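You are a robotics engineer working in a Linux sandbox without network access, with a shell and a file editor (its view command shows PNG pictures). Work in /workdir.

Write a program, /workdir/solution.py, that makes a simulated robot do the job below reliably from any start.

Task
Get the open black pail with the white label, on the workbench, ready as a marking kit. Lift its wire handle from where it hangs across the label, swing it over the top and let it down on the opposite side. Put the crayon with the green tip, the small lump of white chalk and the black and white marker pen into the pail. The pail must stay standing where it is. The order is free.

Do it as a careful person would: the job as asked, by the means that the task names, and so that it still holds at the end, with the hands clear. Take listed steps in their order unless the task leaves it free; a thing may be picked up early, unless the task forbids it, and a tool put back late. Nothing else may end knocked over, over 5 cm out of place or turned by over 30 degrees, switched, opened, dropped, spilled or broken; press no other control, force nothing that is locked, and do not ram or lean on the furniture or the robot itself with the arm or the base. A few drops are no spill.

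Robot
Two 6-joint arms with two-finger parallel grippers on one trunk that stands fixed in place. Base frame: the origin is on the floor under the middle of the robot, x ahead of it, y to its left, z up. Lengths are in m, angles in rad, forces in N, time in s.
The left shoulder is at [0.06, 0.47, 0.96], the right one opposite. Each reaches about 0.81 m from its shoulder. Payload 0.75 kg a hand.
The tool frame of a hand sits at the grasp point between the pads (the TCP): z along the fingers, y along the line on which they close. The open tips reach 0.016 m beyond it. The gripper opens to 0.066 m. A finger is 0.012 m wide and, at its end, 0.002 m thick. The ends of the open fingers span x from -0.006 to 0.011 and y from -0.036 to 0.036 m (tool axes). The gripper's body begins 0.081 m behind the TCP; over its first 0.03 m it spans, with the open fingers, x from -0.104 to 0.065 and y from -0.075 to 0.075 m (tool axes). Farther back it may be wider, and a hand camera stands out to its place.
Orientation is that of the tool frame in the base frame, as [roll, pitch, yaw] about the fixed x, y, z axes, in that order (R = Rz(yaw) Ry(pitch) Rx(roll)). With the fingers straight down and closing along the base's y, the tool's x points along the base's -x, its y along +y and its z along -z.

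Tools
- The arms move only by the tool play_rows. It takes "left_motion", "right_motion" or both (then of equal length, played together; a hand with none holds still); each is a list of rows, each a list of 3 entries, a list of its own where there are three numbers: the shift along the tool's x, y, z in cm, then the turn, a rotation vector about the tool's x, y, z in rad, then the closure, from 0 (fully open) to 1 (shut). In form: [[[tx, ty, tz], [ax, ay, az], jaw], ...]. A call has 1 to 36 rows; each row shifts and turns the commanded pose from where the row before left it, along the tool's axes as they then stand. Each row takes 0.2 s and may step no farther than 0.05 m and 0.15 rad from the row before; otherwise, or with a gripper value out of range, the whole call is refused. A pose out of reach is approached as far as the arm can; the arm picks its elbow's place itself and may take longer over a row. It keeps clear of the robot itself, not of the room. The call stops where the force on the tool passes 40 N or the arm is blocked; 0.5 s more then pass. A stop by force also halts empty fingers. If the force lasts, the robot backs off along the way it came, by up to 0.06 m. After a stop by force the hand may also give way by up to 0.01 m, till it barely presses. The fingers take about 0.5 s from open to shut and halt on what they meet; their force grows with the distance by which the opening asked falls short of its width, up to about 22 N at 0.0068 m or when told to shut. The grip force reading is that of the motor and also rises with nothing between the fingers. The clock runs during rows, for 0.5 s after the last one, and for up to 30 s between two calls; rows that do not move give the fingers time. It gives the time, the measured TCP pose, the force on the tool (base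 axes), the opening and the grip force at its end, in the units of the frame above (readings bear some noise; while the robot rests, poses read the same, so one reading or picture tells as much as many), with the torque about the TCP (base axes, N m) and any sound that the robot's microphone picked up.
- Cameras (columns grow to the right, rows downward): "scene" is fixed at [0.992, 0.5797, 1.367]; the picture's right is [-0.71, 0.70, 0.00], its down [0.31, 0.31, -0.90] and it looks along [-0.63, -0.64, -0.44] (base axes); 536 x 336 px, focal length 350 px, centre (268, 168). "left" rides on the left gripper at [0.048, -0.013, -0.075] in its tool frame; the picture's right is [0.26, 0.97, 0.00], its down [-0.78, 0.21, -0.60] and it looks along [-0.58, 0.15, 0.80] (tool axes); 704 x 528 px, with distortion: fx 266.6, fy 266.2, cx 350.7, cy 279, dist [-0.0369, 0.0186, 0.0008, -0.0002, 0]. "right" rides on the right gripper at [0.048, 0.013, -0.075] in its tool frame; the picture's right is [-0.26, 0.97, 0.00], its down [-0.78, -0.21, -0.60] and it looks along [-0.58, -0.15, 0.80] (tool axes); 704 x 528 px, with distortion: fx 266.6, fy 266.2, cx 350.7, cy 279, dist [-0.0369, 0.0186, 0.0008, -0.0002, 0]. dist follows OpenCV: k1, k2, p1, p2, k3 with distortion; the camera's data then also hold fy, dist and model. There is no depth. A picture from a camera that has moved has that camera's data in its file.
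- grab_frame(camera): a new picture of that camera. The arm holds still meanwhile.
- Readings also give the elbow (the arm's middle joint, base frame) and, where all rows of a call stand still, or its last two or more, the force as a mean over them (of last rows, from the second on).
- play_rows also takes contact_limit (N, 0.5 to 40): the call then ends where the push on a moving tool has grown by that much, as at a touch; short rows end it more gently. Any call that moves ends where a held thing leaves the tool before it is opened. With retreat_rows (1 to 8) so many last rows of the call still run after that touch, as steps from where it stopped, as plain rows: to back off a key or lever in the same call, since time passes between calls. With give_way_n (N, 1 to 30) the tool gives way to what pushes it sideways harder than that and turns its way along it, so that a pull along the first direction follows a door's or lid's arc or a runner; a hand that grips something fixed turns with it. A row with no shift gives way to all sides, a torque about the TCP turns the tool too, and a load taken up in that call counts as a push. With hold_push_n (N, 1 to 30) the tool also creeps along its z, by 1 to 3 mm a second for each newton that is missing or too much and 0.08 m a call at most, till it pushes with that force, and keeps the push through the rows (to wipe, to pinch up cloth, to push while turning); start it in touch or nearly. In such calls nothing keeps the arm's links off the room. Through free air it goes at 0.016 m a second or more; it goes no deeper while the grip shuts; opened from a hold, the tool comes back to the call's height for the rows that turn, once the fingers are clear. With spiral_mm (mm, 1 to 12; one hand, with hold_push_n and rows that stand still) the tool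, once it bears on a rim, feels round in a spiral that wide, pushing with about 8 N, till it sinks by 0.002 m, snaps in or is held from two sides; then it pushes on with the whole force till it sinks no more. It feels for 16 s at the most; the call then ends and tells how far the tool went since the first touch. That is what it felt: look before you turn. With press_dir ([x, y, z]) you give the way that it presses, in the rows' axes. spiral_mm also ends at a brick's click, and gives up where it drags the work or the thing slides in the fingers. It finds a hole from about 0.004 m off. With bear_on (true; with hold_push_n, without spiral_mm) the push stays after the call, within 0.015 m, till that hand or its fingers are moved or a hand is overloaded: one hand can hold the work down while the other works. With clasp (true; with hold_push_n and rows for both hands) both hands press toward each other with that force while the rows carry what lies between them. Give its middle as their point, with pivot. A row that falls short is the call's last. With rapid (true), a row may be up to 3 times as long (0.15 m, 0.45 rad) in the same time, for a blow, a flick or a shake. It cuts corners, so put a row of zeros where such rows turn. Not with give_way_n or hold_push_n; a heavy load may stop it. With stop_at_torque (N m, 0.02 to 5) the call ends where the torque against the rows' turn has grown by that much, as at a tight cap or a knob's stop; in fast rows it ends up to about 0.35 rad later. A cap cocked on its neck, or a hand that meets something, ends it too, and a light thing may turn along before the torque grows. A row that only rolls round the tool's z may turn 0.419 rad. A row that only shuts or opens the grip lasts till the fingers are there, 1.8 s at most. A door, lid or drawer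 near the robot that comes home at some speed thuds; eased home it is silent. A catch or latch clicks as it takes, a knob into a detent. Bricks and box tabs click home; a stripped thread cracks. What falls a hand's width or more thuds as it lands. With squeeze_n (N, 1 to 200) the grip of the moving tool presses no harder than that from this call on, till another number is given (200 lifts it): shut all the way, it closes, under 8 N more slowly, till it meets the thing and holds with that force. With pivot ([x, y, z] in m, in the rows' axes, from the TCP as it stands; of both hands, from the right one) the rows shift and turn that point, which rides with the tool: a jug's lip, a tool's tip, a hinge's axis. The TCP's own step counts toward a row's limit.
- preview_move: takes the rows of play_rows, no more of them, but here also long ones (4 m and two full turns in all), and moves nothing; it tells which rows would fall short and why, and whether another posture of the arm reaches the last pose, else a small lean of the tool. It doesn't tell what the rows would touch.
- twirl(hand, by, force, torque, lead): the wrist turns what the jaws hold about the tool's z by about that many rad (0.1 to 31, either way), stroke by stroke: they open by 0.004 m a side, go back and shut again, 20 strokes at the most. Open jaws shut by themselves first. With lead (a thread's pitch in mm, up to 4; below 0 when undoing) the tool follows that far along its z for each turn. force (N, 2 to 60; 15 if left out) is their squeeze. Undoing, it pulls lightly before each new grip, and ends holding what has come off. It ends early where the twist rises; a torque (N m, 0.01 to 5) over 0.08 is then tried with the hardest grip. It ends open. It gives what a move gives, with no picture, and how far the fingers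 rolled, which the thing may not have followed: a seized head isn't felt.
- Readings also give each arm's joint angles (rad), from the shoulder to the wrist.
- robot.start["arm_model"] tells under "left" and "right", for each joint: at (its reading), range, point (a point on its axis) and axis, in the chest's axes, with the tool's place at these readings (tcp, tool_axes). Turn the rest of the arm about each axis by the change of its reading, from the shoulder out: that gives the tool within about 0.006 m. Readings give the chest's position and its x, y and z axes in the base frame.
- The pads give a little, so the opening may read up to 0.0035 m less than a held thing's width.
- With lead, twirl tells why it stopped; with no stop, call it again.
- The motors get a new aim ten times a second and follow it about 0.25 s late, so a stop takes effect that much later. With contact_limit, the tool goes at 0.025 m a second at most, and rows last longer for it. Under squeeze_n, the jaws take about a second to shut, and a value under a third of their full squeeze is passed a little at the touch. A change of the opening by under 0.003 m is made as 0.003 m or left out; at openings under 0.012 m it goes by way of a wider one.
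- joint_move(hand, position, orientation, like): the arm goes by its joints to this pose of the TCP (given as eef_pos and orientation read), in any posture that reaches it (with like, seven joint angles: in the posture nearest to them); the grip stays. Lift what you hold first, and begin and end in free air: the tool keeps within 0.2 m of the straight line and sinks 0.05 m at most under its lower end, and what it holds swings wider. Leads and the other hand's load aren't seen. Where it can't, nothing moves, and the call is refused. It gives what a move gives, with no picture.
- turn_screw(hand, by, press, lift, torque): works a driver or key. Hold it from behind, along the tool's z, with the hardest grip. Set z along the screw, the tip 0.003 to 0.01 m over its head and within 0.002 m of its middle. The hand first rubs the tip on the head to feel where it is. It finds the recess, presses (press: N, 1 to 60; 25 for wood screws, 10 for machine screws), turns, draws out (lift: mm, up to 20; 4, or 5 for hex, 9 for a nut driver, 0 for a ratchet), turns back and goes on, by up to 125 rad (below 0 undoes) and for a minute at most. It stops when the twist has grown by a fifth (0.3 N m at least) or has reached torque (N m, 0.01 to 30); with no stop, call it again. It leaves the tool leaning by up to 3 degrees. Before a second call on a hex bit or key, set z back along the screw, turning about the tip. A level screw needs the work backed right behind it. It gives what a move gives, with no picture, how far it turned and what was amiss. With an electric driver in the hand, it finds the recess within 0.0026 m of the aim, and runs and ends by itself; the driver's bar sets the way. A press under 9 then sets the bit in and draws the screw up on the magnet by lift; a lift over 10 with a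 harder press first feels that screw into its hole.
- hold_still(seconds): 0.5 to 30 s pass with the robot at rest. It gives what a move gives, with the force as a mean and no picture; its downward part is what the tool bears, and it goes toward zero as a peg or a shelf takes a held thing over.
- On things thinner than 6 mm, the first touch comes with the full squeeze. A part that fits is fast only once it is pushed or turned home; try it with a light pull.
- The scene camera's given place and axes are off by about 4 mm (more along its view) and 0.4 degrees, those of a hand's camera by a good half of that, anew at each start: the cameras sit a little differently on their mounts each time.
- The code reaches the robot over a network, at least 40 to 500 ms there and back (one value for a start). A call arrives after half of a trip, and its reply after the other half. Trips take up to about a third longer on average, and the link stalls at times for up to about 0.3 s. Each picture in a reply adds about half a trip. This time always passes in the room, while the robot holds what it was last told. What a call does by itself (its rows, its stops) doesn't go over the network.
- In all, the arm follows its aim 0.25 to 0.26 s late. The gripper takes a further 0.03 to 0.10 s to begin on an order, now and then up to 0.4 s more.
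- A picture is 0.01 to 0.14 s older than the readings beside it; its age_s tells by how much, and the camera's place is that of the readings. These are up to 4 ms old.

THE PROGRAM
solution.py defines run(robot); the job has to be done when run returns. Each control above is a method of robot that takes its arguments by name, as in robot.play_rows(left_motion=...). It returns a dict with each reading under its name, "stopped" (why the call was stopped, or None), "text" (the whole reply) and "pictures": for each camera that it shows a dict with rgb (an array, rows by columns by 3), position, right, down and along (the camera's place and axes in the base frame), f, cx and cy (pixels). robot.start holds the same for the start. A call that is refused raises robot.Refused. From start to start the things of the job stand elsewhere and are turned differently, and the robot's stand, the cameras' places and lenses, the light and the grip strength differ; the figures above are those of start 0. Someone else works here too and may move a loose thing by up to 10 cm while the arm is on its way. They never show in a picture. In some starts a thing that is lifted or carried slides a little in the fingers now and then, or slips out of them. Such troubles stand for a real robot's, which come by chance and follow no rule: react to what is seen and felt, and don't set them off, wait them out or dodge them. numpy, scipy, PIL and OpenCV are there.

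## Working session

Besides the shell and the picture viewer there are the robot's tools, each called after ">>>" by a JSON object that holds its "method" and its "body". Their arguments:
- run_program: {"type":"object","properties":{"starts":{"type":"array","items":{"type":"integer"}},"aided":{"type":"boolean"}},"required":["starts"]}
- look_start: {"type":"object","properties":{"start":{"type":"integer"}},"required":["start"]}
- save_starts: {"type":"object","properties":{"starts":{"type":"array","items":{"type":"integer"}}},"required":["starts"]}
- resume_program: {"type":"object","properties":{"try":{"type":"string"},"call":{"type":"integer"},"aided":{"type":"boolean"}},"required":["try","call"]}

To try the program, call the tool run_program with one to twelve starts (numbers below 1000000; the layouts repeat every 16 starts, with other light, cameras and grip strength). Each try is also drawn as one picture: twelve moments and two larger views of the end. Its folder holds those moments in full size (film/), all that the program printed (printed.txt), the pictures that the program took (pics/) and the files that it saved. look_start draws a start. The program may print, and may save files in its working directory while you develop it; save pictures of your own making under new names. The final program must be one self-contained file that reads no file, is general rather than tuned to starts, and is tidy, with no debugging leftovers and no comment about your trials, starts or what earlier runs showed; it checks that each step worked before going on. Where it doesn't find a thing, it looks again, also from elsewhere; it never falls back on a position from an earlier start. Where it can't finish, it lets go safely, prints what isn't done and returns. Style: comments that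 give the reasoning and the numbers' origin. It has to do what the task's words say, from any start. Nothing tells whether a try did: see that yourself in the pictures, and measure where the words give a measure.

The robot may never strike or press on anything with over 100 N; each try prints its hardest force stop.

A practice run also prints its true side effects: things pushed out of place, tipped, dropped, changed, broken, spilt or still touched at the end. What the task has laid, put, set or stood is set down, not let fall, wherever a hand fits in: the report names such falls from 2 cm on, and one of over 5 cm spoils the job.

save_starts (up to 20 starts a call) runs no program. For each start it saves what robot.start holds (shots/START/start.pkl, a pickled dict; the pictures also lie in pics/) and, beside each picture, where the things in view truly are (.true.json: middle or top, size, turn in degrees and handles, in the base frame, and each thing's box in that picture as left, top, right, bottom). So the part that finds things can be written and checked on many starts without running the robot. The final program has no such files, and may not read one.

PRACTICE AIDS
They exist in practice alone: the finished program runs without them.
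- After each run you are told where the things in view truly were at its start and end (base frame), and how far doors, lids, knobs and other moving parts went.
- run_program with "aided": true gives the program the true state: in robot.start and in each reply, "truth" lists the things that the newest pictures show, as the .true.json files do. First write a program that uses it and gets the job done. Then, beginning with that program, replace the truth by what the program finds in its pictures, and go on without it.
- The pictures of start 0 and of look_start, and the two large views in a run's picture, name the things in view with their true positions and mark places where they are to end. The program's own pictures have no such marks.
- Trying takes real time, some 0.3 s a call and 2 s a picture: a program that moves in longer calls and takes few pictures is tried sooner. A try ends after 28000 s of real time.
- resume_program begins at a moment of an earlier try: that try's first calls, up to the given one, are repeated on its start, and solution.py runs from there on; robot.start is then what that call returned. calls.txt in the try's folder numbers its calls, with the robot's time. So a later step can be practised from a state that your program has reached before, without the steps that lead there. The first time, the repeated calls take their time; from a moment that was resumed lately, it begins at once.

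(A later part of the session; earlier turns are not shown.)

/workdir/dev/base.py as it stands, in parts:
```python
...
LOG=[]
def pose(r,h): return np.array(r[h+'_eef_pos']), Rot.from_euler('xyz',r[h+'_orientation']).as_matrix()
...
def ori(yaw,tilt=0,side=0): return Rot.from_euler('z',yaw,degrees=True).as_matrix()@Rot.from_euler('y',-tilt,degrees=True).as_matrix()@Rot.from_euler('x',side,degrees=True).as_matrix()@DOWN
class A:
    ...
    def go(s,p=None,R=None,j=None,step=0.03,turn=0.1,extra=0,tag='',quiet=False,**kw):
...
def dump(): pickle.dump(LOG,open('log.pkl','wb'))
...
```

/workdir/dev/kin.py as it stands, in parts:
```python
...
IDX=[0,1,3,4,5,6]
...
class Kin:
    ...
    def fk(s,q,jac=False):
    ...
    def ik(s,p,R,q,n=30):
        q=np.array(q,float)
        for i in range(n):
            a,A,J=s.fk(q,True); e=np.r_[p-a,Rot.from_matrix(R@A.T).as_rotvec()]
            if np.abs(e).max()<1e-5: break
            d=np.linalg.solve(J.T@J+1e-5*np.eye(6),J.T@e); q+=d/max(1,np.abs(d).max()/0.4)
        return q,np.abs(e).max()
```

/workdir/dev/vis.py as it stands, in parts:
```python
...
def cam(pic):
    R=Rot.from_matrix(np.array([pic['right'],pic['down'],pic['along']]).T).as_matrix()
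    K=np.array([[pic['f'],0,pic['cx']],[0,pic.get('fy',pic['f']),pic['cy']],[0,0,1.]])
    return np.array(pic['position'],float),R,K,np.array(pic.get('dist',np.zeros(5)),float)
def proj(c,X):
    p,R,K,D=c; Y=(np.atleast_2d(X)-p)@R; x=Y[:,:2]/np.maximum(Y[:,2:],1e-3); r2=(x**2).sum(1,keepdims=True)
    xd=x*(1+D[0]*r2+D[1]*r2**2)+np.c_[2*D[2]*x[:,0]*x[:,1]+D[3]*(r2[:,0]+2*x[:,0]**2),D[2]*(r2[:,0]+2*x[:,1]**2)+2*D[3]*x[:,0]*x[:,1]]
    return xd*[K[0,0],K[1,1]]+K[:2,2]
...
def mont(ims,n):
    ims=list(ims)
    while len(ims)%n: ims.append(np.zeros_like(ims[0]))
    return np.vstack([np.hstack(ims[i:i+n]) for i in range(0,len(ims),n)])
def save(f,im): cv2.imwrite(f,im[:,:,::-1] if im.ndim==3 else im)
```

```bash
cd /workdir; cat > dev/t1.py <<'EOF'
import sys; sys.path.insert(0,'/workdir/dev')
from ba import *
import matplotlib; 
EOF
python3 -c "import matplotlib" ; cat > dev/t1.py <<'EOF'
import sys,glob; sys.path.insert(0,'/workdir/dev')
from ba import *
np.set_printoptions(precision=2)
for d in sorted(glob.glob('runs/006_*')):
  L=pickle.load(open(d+'/log.pkl','rb'))
  for h in('left','right'):
    M=[e for e in L if e['tag']=='mv' and e['h']==h and e['e']<1e-4]; k=Kin(L[0]['start'],h)
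    q=np.array([e['q'] for e in M]);dq=q-np.array([e['q0'] for e in M]);d9=q-np.array([e['q9'] for e in M]);er=(np.array([e['qm'] for e in M])-q)*1000
    D=np.array([np.hypot(*(k.fk(x)[0][:2]-k.pt[0][:2])) for x in q])
    print(d,h,'maxF',max(np.linalg.norm(e['F']) for e in M))
    for i in range(6):
        up=(dq[:,i]>0.05)&(d9[:,i]>0.004); dn=(dq[:,i]<-0.05)&(d9[:,i]<-0.004)
        print('  j',i,'up %.1f +-%.1f  dn %.1f +-%.1f'%(er[up,i].mean(),er[up,i].std(),er[dn,i].mean(),er[dn,i].std()),'range %.1f %.1f'%(er[:,i].min(),er[:,i].max()), ('slope up %s dn %s'%(np.polyfit(D[up]-.55,er[up,i],1),np.polyfit(D[dn]-.55,er[dn,i],1)) if i in(1,2) else ''))
L=pickle.load(open('runs/006_start0/log.pkl','rb')); ims=[]
for n,e in enumerate([e for e in L if e['tag']=='sil']):
    c=cam(e['pic']); p,R=pose(e['r'],'left'); ax=R[:,1] if n<2 else R[:,0]
    s,t=np.meshgrid(np.arange(-.12,.12,.0005),np.arange(-.24,.04,.0005))
    uv=proj(c,(p+s[...,None]*ax+t[...,None]*R[:,2]).reshape(-1,3)).reshape(*s.shape,2).astype(np.float32)
    im=cv2.remap(e['pic']['rgb'],uv[...,0],uv[...,1],cv2.INTER_CUBIC); im=(255*(im/255.)**0.6).astype(np.uint8)
    im[::40,::4]=(255,0,0); im[::4,::40]=(255,0,0); im[480,:]=(0,255,0); im[:,240]=(0,255,0); ims.append(im)
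save('m.png',mont(ims,4))
EOF
python3 dev/t1.py
```

```text
runs/006_start0 left maxF 35.097150881517436
  j 0 up -11.6 +-2.2  dn -4.0 +-6.5 range -21.6 2.7 
  j 1 up -24.3 +-30.1  dn 30.6 +-12.1 range -105.4 54.9 slope up [-220.48  -26.79] dn [66.98 34.85]
  j 2 up 9.8 +-21.2  dn 52.6 +-62.9 range -33.5 230.4 slope up [-13.98   8.86] dn [423.29  62.91]
  j 3 up 34.4 +-24.9  dn 25.7 +-7.4 range 4.8 90.7 
  j 4 up -30.3 +-33.3  dn -6.8 +-14.3 range -119.7 15.3 
  j 5 up -11.7 +-9.5  dn -14.0 +-20.6 range -90.6 13.8 
runs/006_start0 right maxF 30.789771028703672
  j 0 up -10.5 +-2.7  dn -1.6 +-3.1 range -15.8 2.7 
  j 1 up -11.2 +-5.2  dn 27.1 +-5.4 range -19.7 32.7 slope up [ -2.31 -11.31] dn [55.01 32.79]
  j 2 up -4.0 +-6.8  dn 21.8 +-5.6 range -14.9 33.8 slope up [62.24  1.5 ] dn [22.48 23.16]
  j 3 up 15.9 +-4.1  dn 25.8 +-5.4 range 8.6 36.6 
  j 4 up -9.5 +-7.3  dn 5.2 +-8.2 range -22.7 19.3 
  j 5 up -14.3 +-5.2  dn -3.1 +-5.8 range -29.6 6.7 
runs/006_start5 left maxF 35.47224266944507
  j 0 up -10.3 +-2.6  dn -0.5 +-3.5 range -14.1 4.5 
  j 1 up -10.8 +-7.8  dn 38.7 +-6.8 range -23.4 51.4 slope up [-66.59 -11.55] dn [74.1  43.44]
  j 2 up -4.7 +-6.7  dn 24.0 +-15.9 range -20.6 53.9 slope up [17.45 -3.53] dn [133.6   27.27]
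  j 3 up 14.5 +-6.1  dn 21.9 +-3.3 range 3.8 39.6 
  j 4 up -14.9 +-8.7  dn 4.0 +-4.4 range -31.4 15.0 
  j 5 up -13.4 +-4.3  dn -5.0 +-5.1 range -33.7 4.1 
runs/006_start5 right maxF 28.92645847662655
  j 0 up -9.7 +-2.5  dn -1.7 +-1.7 range -13.7 1.5 
  j 1 up -8.6 +-2.5  dn 25.0 +-8.3 range -16.3 41.4 slope up [-0.53 -8.64] dn [124.54  37.83]
  j 2 up -6.0 +-7.0  dn 15.3 +-4.8 range -19.1 24.5 slope up [-22.48  -8.03] dn [37.77 17.53]
  j 3 up 9.4 +-2.8  dn 18.8 +-4.6 range 4.9 27.3 
  j 4 up -7.8 +-5.4  dn 5.7 +-5.3 range -17.6 15.3 
  j 5 up -11.7 +-3.7  dn -1.8 +-3.8 range -18.3 3.4 Traceback (most recent call last):
  File "<string>", line 1, in <module>
    import matplotlib
ModuleNotFoundError: No module named 'matplotlib'
```

View /workdir/m.png

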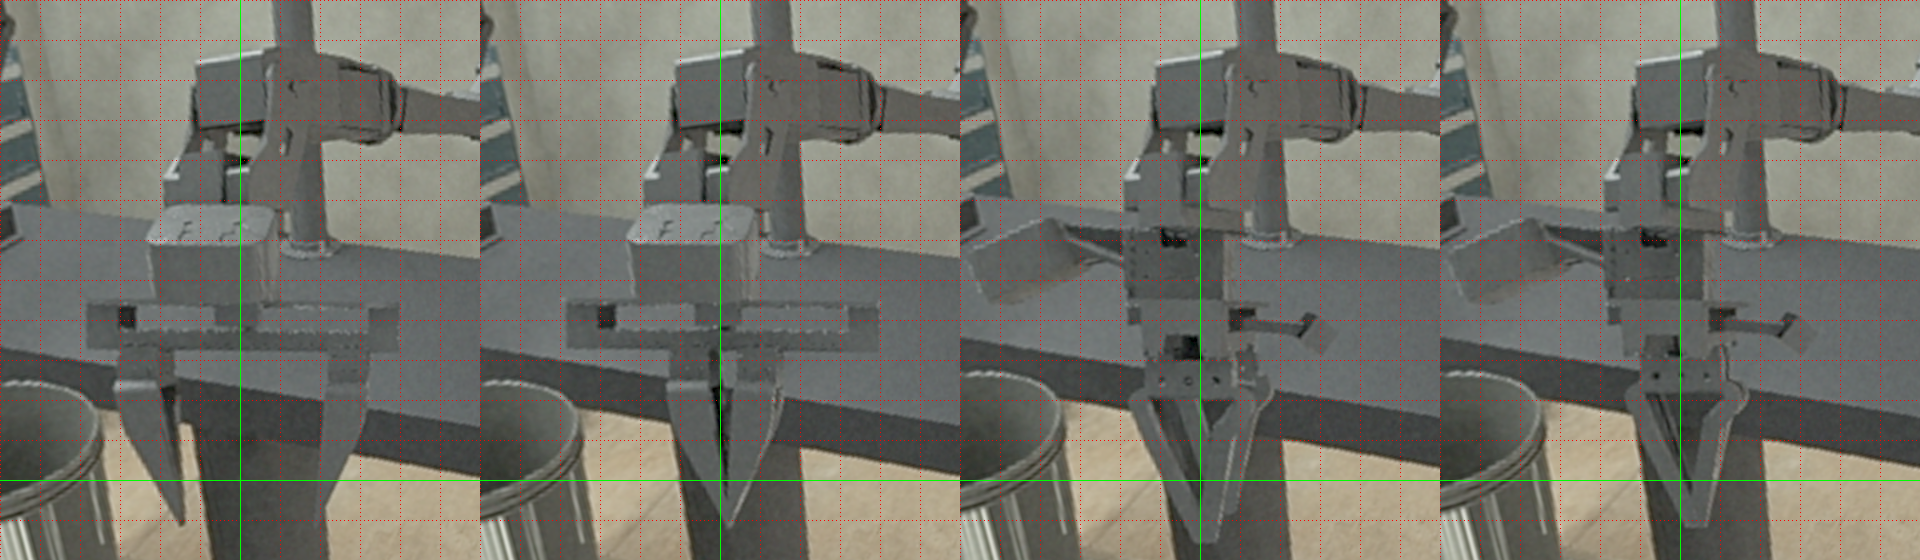

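```bash
cd /workdir
cat dev/base.py dev/kin.py > solution.py; cat >> solution.py <<'EOF'
def run(robot):
    LOG.append(dict(tag='start',start=robot.start))
    rng=np.random.default_rng(1)
    for h,sg in (('left',1),('right',-1)):
        a=A(robot,h); k=Kin(robot.start,h); q=k.at.copy()
        def jm(p,R):
            r=robot.joint_move(hand=h,position=list(p),orientation=Rot.from_matrix(R).as_euler('xyz').tolist()); a.p=np.array(p);a.R=R
            qm=np.array(r[h+'_joint angles'])[IDX]
            print('jm',r['clock'],np.round((pose(r,h)[0]-p)*1000,1),np.round((qm-k.ik(a.p,R,qm)[0])*1000),r['stopped'],r['text'].split('\n')[-1][:60])
        jm([0.45,0.33*sg,1.15],ori(0,20))
        if h=='left': jm([0.45,0.33*sg,1.0],ori(0,20)); jm([0.45,0.33*sg,.9],ori(0,20)); jm([0.45,0.33*sg,1.0],ori(0,20)); jm([0.45,0.33*sg,1.0],ori(0,20)); jm([0.45,0.33*sg,1.005],ori(0,20))
        for n in range(60):
            if n%2==0:
                while 1:
                    az=rng.uniform(-25,15)*sg; D=rng.uniform(.38,.72); z=rng.uniform(1.03,1.12) if D>.55 else rng.uniform(.9,1.1); t=rng.uniform(0,45)
                    p=np.array([.06+D*np.cos(np.radians(az)),.47*sg+D*np.sin(np.radians(az)),z]); R=ori(az,t,rng.uniform(-25,25))@Rot.from_euler('z',rng.uniform(-50,50),degrees=True).as_matrix()
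                    qq,e=k.ik(p,R,[.3,.3,1.4,0,1,0])
                    if e<1e-4 and qq[2]>0.6 and qq[4]>0.3: break
            else:
                p=a.p+rng.normal(0,.012,3); R=a.R@Rot.from_rotvec(rng.normal(0,.04,3)).as_matrix()
            q0=k.ik(a.p,a.R,q)[0]; pm=a.p+(p-a.p)*.9; Rm=a.R@Rot.from_rotvec(Rot.from_matrix(a.R.T@R).as_rotvec()*.9).as_matrix()
            r=a.go(p,R,quiet=True); qm=np.array(r[h+'_joint angles'])[IDX]; q,e=k.ik(p,R,qm); q9=k.ik(pm,Rm,qm)[0]
            LOG.append(dict(tag='mv',h=h,q0=q0,q9=q9,q=q,qm=qm,e=e,F=r[h+'_ft_force'],stop=r['stopped'],text=r['text']))
            if r['stopped']: print(r['stopped'])
        a.go([0.35,0.4*sg,1.1],ori(0),1,quiet=True)
    dump()
EOF
cat > dev/t1.py <<'EOF'
import sys,glob; sys.path.insert(0,'/workdir/dev')
from ba import *
np.set_printoptions(precision=0)
for d in sorted(glob.glob('runs/007_*')):
  L=pickle.load(open(d+'/log.pkl','rb'))
  for h in('left','right'):
    M=[e for e in L if e['tag']=='mv' and e['h']==h and e['e']<1e-4]; k=Kin(L[0]['start'],h)
    q=np.array([e['q'] for e in M]);dq=q-np.array([e['q0'] for e in M]);d9=q-np.array([e['q9'] for e in M]);er=(np.array([e['qm'] for e in M])-q)*1000
    D=np.array([np.hypot(*(k.fk(x)[0][:2]-k.pt[0][:2])) for x in q])
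    print(d,h,'maxF',max(np.linalg.norm(e['F']) for e in M), set(e['text'].split('\n')[-1][:50] for e in M))
    for i in range(6):
        up=(dq[:,i]>0.05)&(d9[:,i]>0.004); dn=(dq[:,i]<-0.05)&(d9[:,i]<-0.004)
        print('  j',i,'up %.1f +-%.1f  dn %.1f +-%.1f'%(er[up,i].mean(),er[up,i].std(),er[dn,i].mean(),er[dn,i].std()),'range %.1f %.1f'%(er[:,i].min(),er[:,i].max()), ('slope up %s dn %s'%(np.polyfit(D[up]-.55,er[up,i],1),np.polyfit(D[dn]-.55,er[dn,i],1)) if i in(1,2) else ''))
EOF
```

```text
(no output)
```

>>> {"method": "run_program", "body": {"starts": [5]}}

```text
start 5: the program ran to its end; ended at 246 s after 129 calls; force stops 0; side effects: none; picture: runs/007_start5/film.png
truly, at the start (base frame, m): wire handle of the pail middle [0.388, 0.021, 0.919], turned to -0.0 degrees (shut 0.0, open 170.0); marking crayon middle [0.524, -0.307, 0.808], turned 162.0 degrees; primer pail middle [0.416, -0.035, 0.889], turned -36.0 degrees; lump of chalk middle [0.386, -0.301, 0.807], turned 169.0 degrees; marker pen middle [0.472, 0.318, 0.809], turned 92.0 degrees
truly, at the end (base frame, m): wire handle of the pail middle [0.388, 0.021, 0.919], turned to -0.0 degrees (shut 0.0, open 170.0); marking crayon middle [0.524, -0.307, 0.808], turned 162.0 degrees; primer pail middle [0.416, -0.035, 0.889], turned -36.0 degrees; lump of chalk middle [0.386, -0.301, 0.807], turned 169.0 degrees; marker pen middle [0.472, 0.318, 0.809], turned 92.0 degrees; M8 nut middle [0.626, 0.267, 0.857], turned 8.0 degrees; M8 nut middle [0.626, 0.576, 0.857], turned 9.0 degrees; vice jaw middle [0.335, -0.75, 0.87], slid to -0.0 (shut 0.0, open 0.08); short strap of the bolted bracket middle [0.688, 0.441, 0.826], turned -7.0 degrees; left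 bench drawer middle [0.483, 0.33, 0.686], slid to 0.0 (shut 0.0, open 0.33); vice screw bar middle [0.26, -0.75, 0.846], turned to -0.0 degrees (shut 0.0, open 200.0); 13 mm spanner middle [0.68, -0.4, 0.804], turned 4.0 degrees; M8 nut middle [0.626, -0.137, 0.857], turned 4.0 degrees; bolted bracket middle [0.697, 0.444, 0.832], turned -7.0 degrees; long strap of the bolted bracket middle [0.695, 0.448, 0.832], turned -7.0 degrees
truly, parts that move: wire handle of the pail turns from 0 (shut) to 170 (open) degrees: -0 at the start, -0 to -0 on the way, -0 at the end; left bench drawer slides from 0 (shut) to 330 (open) mm: 0 at the start, 0 to 0 on the way, 0 at the end; vice jaw slides from 0 (shut) to 80 (open) mm: -0 at the start, -0 to -0 on the way, -0 at the end; vice screw bar turns from 0 (shut) to 200 (open) degrees: -0 at the start, -0 to -0 on the way, -0 at the end; top left small parts cabinet drawer slides from 0 (shut) to 125 (open) mm: 0 at the start, 0 to 0 on the way, 0 at the end; right bench drawer slides from 0 (shut) to 330 (open) mm: 0 at the start, 0 to 0 on the way, 0 at the end; second left small parts cabinet drawer slides from 0 (shut) to 125 (open) mm: 0 at the start, 0 to 0 on the way, 0 at the end; second second small parts cabinet drawer slides from 0 (shut) to 125 (open) mm: 0 at the start, 0 to 0 on the way, 0 at the end
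jm 1.6 [  4.4  -4.8 -15.4] [ 4. 38. -2.  3.  5.  5.] None chest axes: [[1.0, 0.0, 0.0], [0.0, 1.0, 0.0], [0.0, 0.0, 1.
jm 3.3 [  0.4  -0.5 -14.4] [ 1. 37. -5.  0. 13.  3.] None chest axes: [[1.0, 0.0, 0.0], [0.0, 1.0, 0.0], [0.0, 0.0, 1.
jm 4.7 [-0.1 -0.1  1.1] [ 1.  2. -7. -1. 14.  5.] None chest axes: [[1.0, 0.0, 0.0], [0.0, 1.0, 0.0], [0.0, 0.0, 1.
jm 6.2 [ -1.6   1.1 -20. ] [ 1. 37. 14. -5. -1. 12.] None chest axes: [[1.0, 0.0, 0.0], [0.0, 1.0, 0.0], [0.0, 0.0, 1.
jm 7.2 [ -1.6   1.1 -19.2] [ 1. 37. 11. -5. -0. 10.] None chest axes: [[1.0, 0.0, 0.0], [0.0, 1.0, 0.0], [0.0, 0.0, 1.
jm 8.3 [ -1.9   1.2 -19.8] [ 1. 36. 14. -4. -0. 12.] None chest axes: [[1.0, 0.0, 0.0], [0.0, 1.0, 0.0], [0.0, 0.0, 1.
jm 128.5 [  4.    4.1 -15.3] [ 4. 39. -5.  4. 14.  6.] None chest axes: [[1.0, 0.0, 0.0], [0.0, 1.0, 0.0], [0.0, 0.0, 1.
```

```bash
cd /workdir; python3 dev/t1.py
```

```text
runs/007_start5 left maxF 35.48887149516028 {'chest axes: [[1.0, 0.0, 0.0], [0.0, 1.0, 0.0], [0.'}
  j 0 up -3.9 +-3.5  dn 3.4 +-2.1 range -12.9 9.1 
  j 1 up -2.7 +-5.2  dn 40.3 +-5.1 range -14.7 51.0 slope up [56. -2.] dn [81. 48.]
  j 2 up -0.6 +-3.7  dn 24.5 +-9.9 range -8.9 49.4 slope up [-5. -1.] dn [19. 25.]
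  j 3 up -8.5 +-4.2  dn 2.4 +-5.0 range -15.6 18.0 
  j 4 up -8.5 +-5.8  dn 4.8 +-4.1 range -19.4 20.1 
  j 5 up -5.1 +-7.6  dn 4.1 +-5.4 range -30.5 14.3 
runs/007_start5 right maxF 32.87126404627604 {'chest axes: [[1.0, 0.0, 0.0], [0.0, 1.0, 0.0], [0.'}
  j 0 up -3.5 +-3.3  dn 4.0 +-2.8 range -9.6 10.6 
  j 1 up -0.4 +-4.7  dn 39.8 +-7.2 range -13.6 56.4 slope up [-31.  -0.] dn [111.  48.]
  j 2 up -5.5 +-4.6  dn 21.8 +-10.7 range -15.7 56.1 slope up [-29.  -7.] dn [93. 23.]
  j 3 up -10.3 +-5.1  dn 5.3 +-4.4 range -21.1 12.8 
  j 4 up -7.7 +-6.6  dn 10.5 +-3.6 range -25.9 18.0 
  j 5 up -9.2 +-4.5  dn 4.6 +-4.1 range -15.8 11.7 
```

```bash
cd /workdir
cat > dev/p_motion.py <<'EOF'
import numpy as np
import cv2
from scipy.spatial.transform import Rotation

UP = np.array([0.0, 0.0, 1.0])
JOINTS = [0, 1, 3, 4, 5, 6]   # the third of the seven readings is a dummy
OPEN_WIDTH = 0.066


def rot(v):
    return cv2.Rodrigues(np.asarray(v, float))[0]


def rotvec(R):
    return Rotation.from_matrix(R).as_rotvec()


def unit(v):
    return v / np.linalg.norm(v)


def heading(a):
    return np.array([np.cos(a), np.sin(a), 0.0])


def between(a, b, step=0.02, turn=0.09):
    """Poses along the straight way from pose a to pose b (a left out)."""
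    v = rotvec(a[1].T @ b[1])
    n = max(1, int(np.ceil(max(np.linalg.norm(b[0] - a[0]) / step, np.linalg.norm(v) / turn))))
    return [(a[0] + (b[0] - a[0]) * i / n, a[1] @ rot(v * i / n)) for i in range(1, n + 1)]


class Arm:
    def __init__(self, robot, side):
        self.robot, self.side = robot, side
        model, chest = robot.start["arm_model"][side], np.array(robot.start["chest position"])
        self.at = np.array(model["at"])[JOINTS]
        self.limits = np.array(model["range"])[JOINTS]
        self.points = np.array(model["point"])[JOINTS] + chest
        self.axes = np.array([unit(a) for a in np.array(model["axis"])[JOINTS]])
        self.tcp0 = np.array(model["tcp"]) + chest
        self.tool0 = Rotation.from_matrix(np.array(model["tool_axes"]).T).as_matrix()
        self.shoulder = self.points[1]
        self.offsets = np.zeros(6)
        self.trim = np.zeros((2, 6))
        self.command = None
        self.jaw = 0.0
        self.read(robot.start)

    def read(self, reply):
        self.reply = reply
        self.q = np.array(reply[self.side + "_joint angles"])[JOINTS]
        self.width = reply[self.side + "_width"]

    def chain(self, q):
        R, t, points, axes = np.eye(3), np.zeros(3), [], []
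        for point, axis, angle in zip(self.points, self.axes, q - self.at):
            points.append(R @ point + t)
            axes.append(R @ axis)
            Q = rot(axis * angle)
            t, R = t + R @ (point - Q @ point), R @ Q
        return R @ self.tcp0 + t, R @ self.tool0, np.array(points), np.array(axes)

    def pose(self, q=None):
        return self.chain((self.q if q is None else q) + self.offsets)[:2]

    def solve(self, pose, seed):
        q = seed + self.offsets
        for _ in range(40):
            p, R, points, axes = self.chain(q)
            miss = np.r_[pose[0] - p, rotvec(pose[1] @ R.T)]
            if np.abs(miss).max() < 5e-5:
                return q - self.offsets
            J = np.vstack([np.cross(axes, p - points).T, axes.T])
            step = np.linalg.solve(J.T @ J + 1e-5 * np.eye(6), J.T @ miss)
            q = q + step / max(1.0, np.abs(step).max() / 0.4)
        return None

    def lag(self, q):
        p, _, points, _ = self.chain(q)
        lever = np.linalg.norm((p + points[4])[:2] / 2 - self.shoulder[:2])
        rising = np.array([-3.7, -2, -4, -9, -8, -7]) / 1000
        falling = np.array([3.7, 46 + 95 * (lever - 0.5), 23, 4, 8, 4]) / 1000
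        return np.array([rising, falling]) + self.trim

    def jump(self, q):
        """Joint move."""
        lag = self.lag(q)
        self.command = q - np.where(q > self.q, lag[0], lag[1])
        p, R = self.chain(self.command)[:2]
        self.read(self.robot.joint_move(hand=self.side, position=p.tolist(), like=np.insert(self.command, 2, 0).tolist(),
                                        orientation=Rotation.from_matrix(R).as_euler("xyz").tolist()))

    def play(self, commands, jaws, **options):
        rows, at = [], self.chain(self.command)[:2]
        for q, jaw in zip(commands, jaws):
            for p, R in between(at, self.chain(q)[:2], 0.048, 0.145):
                rows.append([(100 * at[1].T @ (p - at[0])).tolist(), rotvec(at[1].T @ R).tolist(), float(jaw)])
                at = p, R
        self.command, self.jaw = commands[-1], jaws[-1]
        for i in range(0, len(rows), 36):
            self.read(self.robot.play_rows(**{self.side + "_motion": rows[i:i + 36]}, **options))
            if self.reply["stopped"]:
                print('STOP', self.reply["stopped"])
                return False
        return True

    def track(self, qs, **options):
        qs = np.array(qs)
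        commands, lag, last = [], self.q - self.command, self.q.copy()
        way = np.zeros(6)
        for q in qs:
            band = self.lag(q)
            moved = np.abs(q - last) > 0.0015
            way = np.where(moved, np.sign(q - last), way)
            last = np.where(moved, q, last)
            new = np.where(way > 0, band[0], np.where(way < 0, band[1], lag))
            if np.abs(new - lag).max() > 0.02:
                commands.append((commands[-1] if commands else self.command) + (lag - new) * 0.9)
            lag = new
            commands.append(last - lag)
        ok = self.play(commands, [self.jaw] * len(commands), **options)
        if ok:
            seen = self.q - self.command
            for row, sign in enumerate((1, -1)):
                self.trim[row] += np.where(way == sign, np.clip(seen - lag, -0.01, 0.01) * 0.5, 0)
        return ok

    def follow(self, poses, **options):
        qs, q = [], self.q
        for pose in poses:
            q = self.solve(pose, q)
            qs.append(q)
        return self.track(qs, **options)

    def line(self, pose, step=0.02, **options):
        return self.follow(between(self.pose(), pose, step), **options)

    def grip(self, width, wait=1, **options):
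        self.play([self.command] * wait, [float(np.clip(1 - width / OPEN_WIDTH, 0, 1))] * wait, **options)
EOF
cat > dev/dbg.py <<'EOF'
import pickle
LOG=[]
np.set_printoptions(suppress=True,linewidth=200,precision=3)
OUT=open('out.txt','w')
def say(*a): print(*a,file=OUT,flush=True)
def snap(arm,tag='',cam=None):
    cam=cam or arm.side
    f=arm.robot.grab_frame(camera=cam)
    LOG.append(dict(tag=tag,cam=cam,pic=f['pictures'][cam],r={k:v for k,v in arm.reply.items() if k not in('pictures',)},truth=f.get('truth')))
    return {t['name']:t for t in f.get('truth',[])}
def dump(): pickle.dump(LOG,open('log.pkl','wb'))
def frame(z,y):
    z=unit(z); y=unit(y-z*(y@z)); return np.array([np.cross(y,z),y,z]).T
EOF
cat dev/p_motion.py dev/dbg.py > solution.py; cat >> solution.py <<'EOF'
def run(robot):
    LOG.append(dict(tag='start',start=robot.start)); T={t['name']:t for t in robot.start['truth']}
    L=Arm(robot,'left'); Rr=Arm(robot,'right')
    Rr.jump(np.array([0.,-0.3,1.7,0,1.4,0])); L.jump(np.array([0.5,0.0,1.3,0,1.4,0]))
    H=T['wire handle of the pail']; a=unit(np.array(H['axis'])); d=np.array([-a[1],a[0],0]); pv=np.array(H['pivot'])
    out=unit(np.r_[(pv-L.shoulder)[:2],0]); b=a*np.sign(a@out)
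    def rep(tag,goal=None,T=None):
        s='' if goal is None else np.round((L.pose()[0]-goal[0])*1000,1)
        t='' if not T else [(T[n]['centre'],T[n].get('now'),T[n].get('tilt'),T[n].get('yaw')) for n in ('wire handle of the pail','primer pail') if n in T]
        say(tag,L.reply['clock'],s,L.width,L.reply['left_grasp_force'],t,L.reply['text'].split('\n')[-1][:50] if 'chest axes' not in L.reply['text'].split('\n')[-1] else '')
    def sw(th,back=0.0):
        th=np.radians(th); W=pv+0.12*(d*np.cos(th)+UP*np.sin(th))
        tilt=np.radians(25)*(np.pi/2-th)/np.radians(115)
        z0=-(UP*np.cos(tilt)+d*np.sin(tilt)); y=np.cross(z0,-b)
        z=z0*np.cos(.45)+b*np.sin(.45); R=frame(z,y)
        if R[:,0]@b>0: R=frame(z,-y)
        return W-R[:,2]*(back+0.004),R
    L.grip(0.024)
    g=sw(-25.6,0.1); L.line((g[0]+[0,0,.06],g[1])); rep('over')
    for bk in (0.1,0.04,0):
        g=sw(-25.6,bk); L.line(g,0.01); rep('back',g,snap(L,'pre'))
    L.grip(0,3,squeeze_n=5); rep('shut',g,snap(L,'shut'))
    th=-25.6
    for t1 in (0,30,60,90,120,150,175,190,200):
        P=[sw(t) for t in np.linspace(th,t1,6)[1:]]; L.follow(P); th=t1; rep('th%d'%th,P[-1],snap(L,'th%d'%th))
        if t1 in(30,150):
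            L.grip(0.012,3); rep(' loose',P[-1],snap(L,'loose')); L.grip(0,3); rep(' shut',P[-1],snap(L,'shut'))
    L.grip(0.02,3); rep('open',None,snap(L,'open'))
    g=sw(th,0.1); L.line(g,0.01); rep('away',g,snap(L,'away')); L.line((g[0]+[0,0,.06],g[1]))
    m=T['marker pen']; c=np.array(m['centre']); u=heading(np.radians(m['yaw'])); u*=np.sign(u[0]); R=frame(-UP,np.cross(UP,u))
    L.line((np.r_[c[:2],1.08],R)); L.grip(0.05); L.line((c+[0,0,.06],R)); snap(L,'over'); g=(np.r_[c[:2],0.82],R); L.line(g,0.01); rep('marker',g); snap(L,'at'); L.grip(0,3,squeeze_n=12); rep('held',g)
    L.line((np.r_[c[:2],1.08],R)); snap(L,'up')
    R=frame(-UP+0.3*out,np.cross(UP,out)); L.line((np.r_[pv[:2],1.06],R)); snap(L,'pail'); g=(np.r_[pv[:2],0.93],R); L.line(g,0.01); rep('in',g,snap(L,'in')); L.grip(0.04,3); rep('dropped',g,snap(L,'dropped'))
    L.line((np.r_[pv[:2],1.08],R)); snap(L,'end')
    dump()
EOF
```

```text
(no output)
```

>>> {"method": "run_program", "body": {"starts": [2], "aided": true}}

```text
start 2: the program crashed; ended at 35 s after 24 calls; force stops 0; side effects: pail bail is still touched; picture: runs/008_start2/film.png
truly, at the start (base frame, m): wire handle of the pail middle [0.412, 0.022, 0.919], turned to -0.0 degrees (shut 0.0, open 170.0); marking crayon middle [0.532, -0.122, 0.808], turned 1.0 degrees; primer pail middle [0.47, 0.045, 0.889], turned 48.0 degrees; lump of chalk middle [0.504, -0.181, 0.807], turned -137.0 degrees; marker pen middle [0.54, 0.29, 0.809], turned 8.0 degrees
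truly, at the end (base frame, m): wire handle of the pail middle [0.475, 0.049, 1.017], turned to 102.8 degrees (shut 0.0, open 170.0); marking crayon middle [0.532, -0.122, 0.808], turned 1.0 degrees; primer pail middle [0.49, 0.053, 0.889], turned 40.0 degrees; lump of chalk middle [0.504, -0.181, 0.807], turned -137.0 degrees; marker pen middle [0.54, 0.29, 0.809], turned 8.0 degrees; M8 nut middle [0.676, -0.087, 0.857], turned 4.0 degrees; vice jaw middle [0.385, -0.7, 0.87], slid to -0.0 (shut 0.0, open 0.08); M8 nut middle [0.692, -0.057, 0.826], turned 4.0 degrees; vice screw bar middle [0.31, -0.7, 0.846], turned to -0.0 degrees (shut 0.0, open 200.0); short strap of the nutless bracket middle [0.743, 0.121, 0.826], turned -6.0 degrees; nutless bracket middle [0.751, 0.124, 0.832], turned -6.0 degrees; long strap of the nutless bracket middle [0.75, 0.128, 0.832], turned -6.0 degrees; short strap of the bolted bracket middle [0.741, -0.081, 0.826], turned 4.0 degrees; long strap of the bolted bracket middle [0.747, -0.073, 0.832], turned 4.0 degrees; bolted bracket middle [0.749, -0.076, 0.832], turned 4.0 degrees; M8 nut middle [0.676, 0.317, 0.857], turned 8.0 degrees
truly, parts that move: wire handle of the pail turns from 0 (shut) to 170 (open) degrees: -0 at the start, -0 to 102.8 on the way, 102.8 at the end; vice jaw slides from 0 (shut) to 80 (open) mm: -0 at the start, -0 to -0 on the way, -0 at the end; vice screw bar turns from 0 (shut) to 200 (open) degrees: -0 at the start, -0 to -0 on the way, -0 at the end; right bench drawer slides from 0 (shut) to 330 (open) mm: 0 at the start, 0 to 0 on the way, 0 at the end
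Traceback (most recent call last):
  File "solution.py", line 178, in run
    P=[sw(t) for t in np.linspace(th,t1,6)[1:]]; L.follow(P); th=t1; rep('th%d'%th,P[-1],snap(L,'th%d'%th))
                                                 ~~~~~~~~^^^
  File "solution.py", line 132, in follow
    q = self.solve(pose, q)
  File "solution.py", line 68, in solve
    q = seed + self.offsets
        ~~~~~^~~~~~~~~~~~~~
TypeError: unsupported operand type(s) for +: 'NoneType' and 'float'
```

```bash
cd /workdir; cat runs/008_start2/out.txt
```

```text
over 9.5  0.0239 0.1  
back 11.9 [-2.3 -1.1 -5.5] 0.0239 0.0 [([0.412, 0.022, 0.919], -0.0, None, None), ([0.47, 0.045, 0.889], None, 0, 48.0)] 
back 14.4 [ 0.3 -1.4  2.9] 0.0239 0.1 [([0.412, 0.022, 0.919], -0.0, None, None), ([0.47, 0.045, 0.889], None, 0, 48.0)] 
back 16.5 [2.2 0.5 1.3] 0.0239 0.0 [([0.412, 0.022, 0.919], -0.0, None, None), ([0.47, 0.045, 0.889], None, 0, 48.0)] 
shut 20.0 [5.4 0.2 2.1] 0.0034 7.1 [([0.415, 0.011, 0.919], -0.0, None, None), ([0.477, 0.019, 0.889], None, 0, 34.0)] 
th0 22.4 [-0.6  1.3 -1.2] 0.0034 6.8 [([0.404, 0.009, 0.947], 24.0, None, None), ([0.473, 0.017, 0.889], None, 0, 33.0)] 
th30 24.6 [-1.9 -2.5  2.7] 0.0036 7.5 [([0.414, 0.013, 0.984], 55.2, None, None), ([0.474, 0.019, 0.889], None, 0, 33.0)] 
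 loose 26.5 [-0.4 -2.   5.4] 0.0117 0.0 [([0.413, 0.013, 0.982], 54.0, None, None), ([0.474, 0.019, 0.889], None, 0, 33.0)] 
 shut 29.1 [-0.1 -1.9  7. ] 0.0036 7.5 [([0.415, 0.013, 0.985], 56.7, None, None), ([0.474, 0.02, 0.889], None, 0, 33.0)] 
th60 32.0 [-1.4  0.  -1.7] 0.0036 6.5 [([0.441, 0.033, 1.005], 78.4, None, None), ([0.483, 0.039, 0.889], None, 0, 36.0)] 
th90 34.1 [-4.5 -1.9  3.4] 0.0036 6.6 [([0.475, 0.049, 1.017], 102.8, None, None), ([0.49, 0.053, 0.889], None, 0, 40.0)] 
```

```bash
cd /workdir; ls runs/008_start2/pics | grep png | tr '\n' ' '; python3 -c "
import sys,glob; sys.path.insert(0,'dev')
from vis import *
f=sorted(glob.glob('runs/008_start2/pics/0*_left.png'))[1:]
ims=[cv2.imread(x)[:,:,::-1] for x in f]
ims=[(255*(i[:400]/255.)**.7).astype(np.uint8) for i in ims]
save('m.png',mont([ims[i] for i in (1,2,3,5,8,9)],3))
"
```

```text
000_left.png 000_right.png 000_scene.png 008_left.png 010_left.png 012_left.png 015_left.png 017_left.png 019_left.png 022_left.png 024_left.png 027_left.png 029_left.png 
```

View /workdir/m.png

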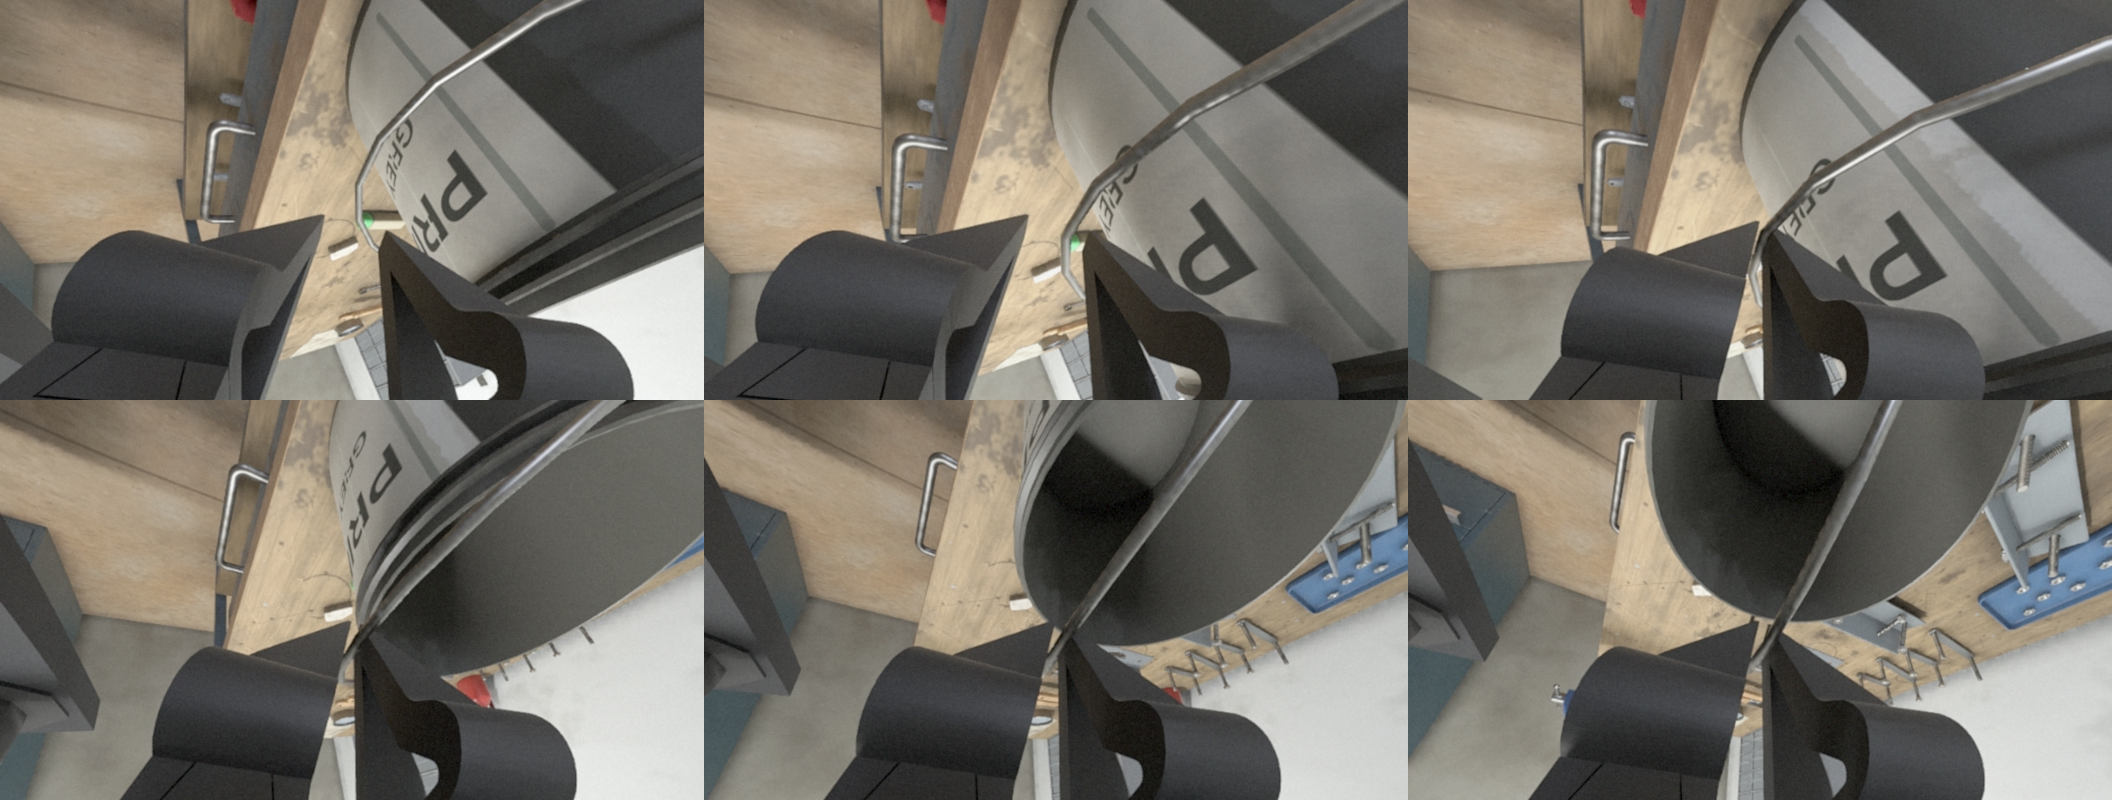

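```bash
cd /workdir
cat dev/p_motion.py dev/dbg.py > solution.py; cat >> solution.py <<'EOF'
def run(robot):
  try:
    LOG.append(dict(tag='start',start=robot.start)); T={t['name']:t for t in robot.start['truth']}
    L=Arm(robot,'left'); Rr=Arm(robot,'right')
    Rr.jump(np.array([0.,-0.3,1.7,0,1.4,0])); L.jump(np.array([0.5,0.0,1.3,0,1.4,0]))
    H=T['wire handle of the pail']; a=unit(np.array(H['axis'])); d=np.array([-a[1],a[0],0]); pv=np.array(H['pivot'])
    out=unit(np.r_[(pv-L.shoulder)[:2],0]); b=a*np.sign(a@out)
    def rep(tag,goal=None,T=None):
        s='' if goal is None else np.round((L.pose()[0]-goal[0])*1000,1)
        t='' if not T else [(T[n]['centre'],T[n].get('now'),T[n].get('tilt'),T[n].get('yaw')) for n in ('wire handle of the pail','primer pail') if n in T]
        say(tag,L.reply['clock'],s,L.width,L.reply['left_grasp_force'],t,L.reply['text'].split('\n')[-1][:80] if 'chest axes' not in L.reply['text'].split('\n')[-1] else '')
    def sw(th,back=0.0):
        th=np.radians(th); u=d*np.cos(th)+UP*np.sin(th); V=[pv-b*0.093*np.cos(t)+u*0.12*np.sin(t) for t in np.radians([75,90])]
        W=(V[0]+V[1])/2; s=unit(V[1]-V[0])
        tilt=np.radians(25)*(np.pi/2-th)/np.radians(115)
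        z0=-(UP*np.cos(tilt)+d*np.sin(tilt)); z=z0*np.cos(.45)+b*np.sin(.45); y=np.cross(z,s); R=frame(z,y)
        if R[:,0]@b>0: R=frame(z,-y)
        return W-R[:,2]*(back+0.004),R
    L.grip(0.024)
    g=sw(-25.6,0.1); L.line((g[0]+[0,0,.06],g[1])); rep('over')
    for bk in (0.1,0.04,0,0):
        g=sw(-25.6,bk); L.line(g,0.01); rep('back',g)
    L.grip(0,3,squeeze_n=3); rep('shut',g,snap(L,'shut'))
    th=-25.6
    for t1 in (5,45,90,120,160,190,205):
        P=[sw(t) for t in np.linspace(th,t1,8)[1:]]; L.follow(P); th=t1; rep('th%d'%th,P[-1],snap(L,'th%d'%th))
        if t1 in(45,120):
            L.grip(0.016,3); rep(' loose',P[-1],snap(L,'loose')); L.grip(0.03,3); rep(' loose',P[-1],snap(L,'loose'));L.grip(0,3); rep(' shut',P[-1],snap(L,'shut'))
    L.grip(0.02,3); rep('open',None,snap(L,'open'))
    g=sw(th,0.1); L.line(g,0.01); rep('away',g,snap(L,'away')); L.line((g[0]+[0,0,.08],g[1]))
    m=T['marker pen']; c=np.array(m['centre']); u=heading(np.radians(m['yaw'])); u*=np.sign(u[0]); R=frame(-UP,np.cross(UP,u))
    L.line((np.r_[c[:2],1.08],frame(-UP+0.4*u,np.cross(UP,u)))); L.grip(0.05); L.line((c+[0,0,.06],R)); snap(L,'over'); g=(np.r_[c[:2],0.82],R); L.line(g,0.01); rep('marker',g); snap(L,'at'); L.grip(0,3,squeeze_n=12); rep('held',g)
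    L.line((np.r_[c[:2],1.0],R)); snap(L,'up')
    R=frame(-UP+0.15*out,np.cross(UP,out)); L.line((np.r_[c[:2],1.05],R));L.line((np.r_[pv[:2],1.05],R)); snap(L,'pail'); g=(np.r_[pv[:2],0.925],R); L.line(g,0.01); rep('in',g,snap(L,'in')); L.grip(0.04,3); rep('dropped',g,snap(L,'dropped'))
    L.line((np.r_[pv[:2],1.05],R)); snap(L,'end')
  finally: dump()
EOF
```

```text
(no output)
```

>>> {"method": "run_program", "body": {"starts": [14], "aided": true}}

```text
start 14: the program crashed; ended at 58 s after 40 calls; force stops 1, the hardest at 40 N; side effects: none; picture: runs/009_start14/film.png
truly, at the start (base frame, m): wire handle of the pail middle [0.422, 0.085, 0.919], turned to -0.0 degrees (shut 0.0, open 170.0); marking crayon middle [0.538, -0.351, 0.808], turned -114.0 degrees; primer pail middle [0.391, 0.03, 0.889], turned -93.0 degrees; lump of chalk middle [0.482, -0.161, 0.807], turned 155.0 degrees; marker pen middle [0.534, 0.194, 0.809], turned -52.0 degrees
truly, at the end (base frame, m): wire handle of the pail middle [0.34, -0.054, 0.99], turned to 170.0 degrees (shut 0.0, open 170.0); marking crayon middle [0.538, -0.351, 0.808], turned -114.0 degrees; primer pail middle [0.362, -0.002, 0.889], turned -86.0 degrees; lump of chalk middle [0.482, -0.161, 0.807], turned 155.0 degrees; marker pen middle [0.534, 0.194, 0.809], turned -52.0 degrees; vice jaw middle [0.335, -0.75, 0.87], slid to -0.0 (shut 0.0, open 0.08); M8 nut middle [0.626, -0.137, 0.857], turned 4.0 degrees; M8 nut middle [0.642, -0.107, 0.826], turned 4.0 degrees; 13 mm spanner middle [0.68, -0.4, 0.804], turned 4.0 degrees; right bench drawer middle [0.483, -0.22, 0.686], slid to 0.0 (shut 0.0, open 0.33)
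truly, parts that move: wire handle of the pail turns from 0 (shut) to 170 (open) degrees: -0 at the start, -0 to 170 on the way, 170 at the end; vice jaw slides from 0 (shut) to 80 (open) mm: -0 at the start, -0 to -0 on the way, -0 at the end; vice screw bar turns from 0 (shut) to 200 (open) degrees: -0 at the start, -0 to -0 on the way, -0 at the end; left bench drawer slides from 0 (shut) to 330 (open) mm: 0 at the start, 0 to 0 on the way, 0 at the end; right bench drawer slides from 0 (shut) to 330 (open) mm: 0 at the start, 0 to 0 on the way, 0 at the end
STOP stopped in row 7 (left hand): the held thing left the tool; the commanded pose is now the measured one
STOP stopped in row 8 (left hand): the force on the tool passed its limit at 40 N (the readings are from after the stop); the commanded pose is now the measured one
Traceback (most recent call last):
  File "solution.py", line 183, in run
    g=sw(th,0.1); L.line(g,0.01); rep('away',g,snap(L,'away')); L.line((g[0]+[0,0,.08],g[1]))
                                                                ~~~~~~^^^^^^^^^^^^^^^^^^^^^^^
  File "solution.py", line 137, in line
    return self.follow(between(self.pose(), pose, step), **options)
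           ~~~~~~~~~~~^^^^^^^^^^^^^^^^^^^^^^^^^^^^^^^^^^^^^^^^^^^^^
  File "solution.py", line 132, in follow
    q = self.solve(pose, q)
  File "solution.py", line 68, in solve
    q = seed + self.offsets
        ~~~~~^~~~~~~~~~~~~~
TypeError: unsupported operand type(s) for +: 'NoneType' and 'float'
```

```bash
cd /workdir; cat runs/009_start14/out.txt
```

```text
over 7.8  0.0235 0.1  
back 9.8 [-0.6 -1.1 -1.4] 0.0235 0.2  
back 11.9 [ 2.8 -1.5  3.8] 0.0235 0.1  
back 13.7 [ 2.2 -1.3  1.5] 0.0235 0.0  
back 14.7 [ 1.3 -1.8  0.8] 0.0235 0.0  
shut 17.7 [-0.4 -2.6 -0.2] 0.0035 4.7 [([0.42, 0.08, 0.919], -0.0, None, None), ([0.39, 0.025, 0.889], None, 0, -92.0)] 
th5 20.5 [0.6 0.7 1.5] 0.0035 5.1 [([0.423, 0.087, 0.956], 31.3, None, None), ([0.391, 0.026, 0.889], None, 0, -91.0)] 
th45 23.3 [0.1 1.1 0.5] 0.0035 4.8 [([0.412, 0.068, 0.997], 69.3, None, None), ([0.389, 0.023, 0.889], None, 0, -91.0)] 
 loose 25.3 [-0.1  0.3  1. ] 0.0157 0.2 [([0.413, 0.07, 0.995], 66.6, None, None), ([0.389, 0.023, 0.889], None, 0, -91.0)] 
 loose 27.2 [-1.7 -1.3  1.1] 0.0297 0.3 [([0.414, 0.072, 0.992], 63.2, None, None), ([0.389, 0.023, 0.889], None, 0, -91.0)] 
 shut 30.6 [-0.7 -1.3  0.4] 0.0032 11.2 [([0.412, 0.067, 0.998], 70.0, None, None), ([0.389, 0.022, 0.889], None, 0, -91.0)] 
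th90 33.2 [ 0.5 -0.6  0.2] 0.0016 6.3 [([0.387, 0.024, 1.019], 114.4, None, None), ([0.386, 0.023, 0.889], None, 0, -90.0)] 
th120 35.8 [-2.7 -1.3  0.3] 0.0014 3.6 [([0.367, -0.007, 1.011], 144.1, None, None), ([0.383, 0.022, 0.889], None, 0, -93.0)] 
 loose 38.2 [-2.7 -1.1 -0. ] 0.0162 0.1 [([0.365, -0.01, 1.008], 147.8, None, None), ([0.383, 0.022, 0.889], None, 0, -93.0)] 
 loose 40.2 [-2.9 -1.2 -0.1] 0.0302 0.0 [([0.363, -0.013, 1.006], 151.1, None, None), ([0.383, 0.022, 0.889], None, 0, -93.0)] 
 shut 43.6 [-2.5 -1.7 -0.1] 0.0008 9.6 [([0.367, -0.007, 1.011], 144.1, None, None), ([0.382, 0.022, 0.889], None, 0, -92.0)] 
th160 46.8 [ 0.7 -0.3  1.3] 0.0 2.1 [([0.343, -0.038, 0.99], 170.0, None, None), ([0.367, 0.013, 0.889], None, 0, -88.0)] stopped in row 7 (left hand): the held thing left the tool; the commanded pose i
th190 49.7 [-5.6 -9.2 52.6] 0.0 1.5 [([0.332, -0.052, 0.991], 170.0, None, None), ([0.361, 0.007, 0.896], None, 5, -87.0)] stopped in row 8 (left hand): the force on the tool passed its limit at 40 N (th
th205 52.6 [ -4.4 -16.2  95.4] 0.0 1.9 [([0.338, -0.053, 0.991], 169.4, None, None), ([0.361, -0.002, 0.889], None, 0, -88.0)] stops so far: 1, the hardest at 40 N
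open 54.6  0.0186 0.0 [([0.337, -0.059, 0.992], 168.9, None, None), ([0.36, -0.005, 0.891], None, 2, -88.0)] stops so far: 1, the hardest at 40 N
away 57.4 [-4.3 -1.6 62.1] 0.02 0.0 [([0.34, -0.054, 0.99], 170.0, None, None), ([0.362, -0.002, 0.889], None, 0, -86.0)] stops so far: 1, the hardest at 40 N
```

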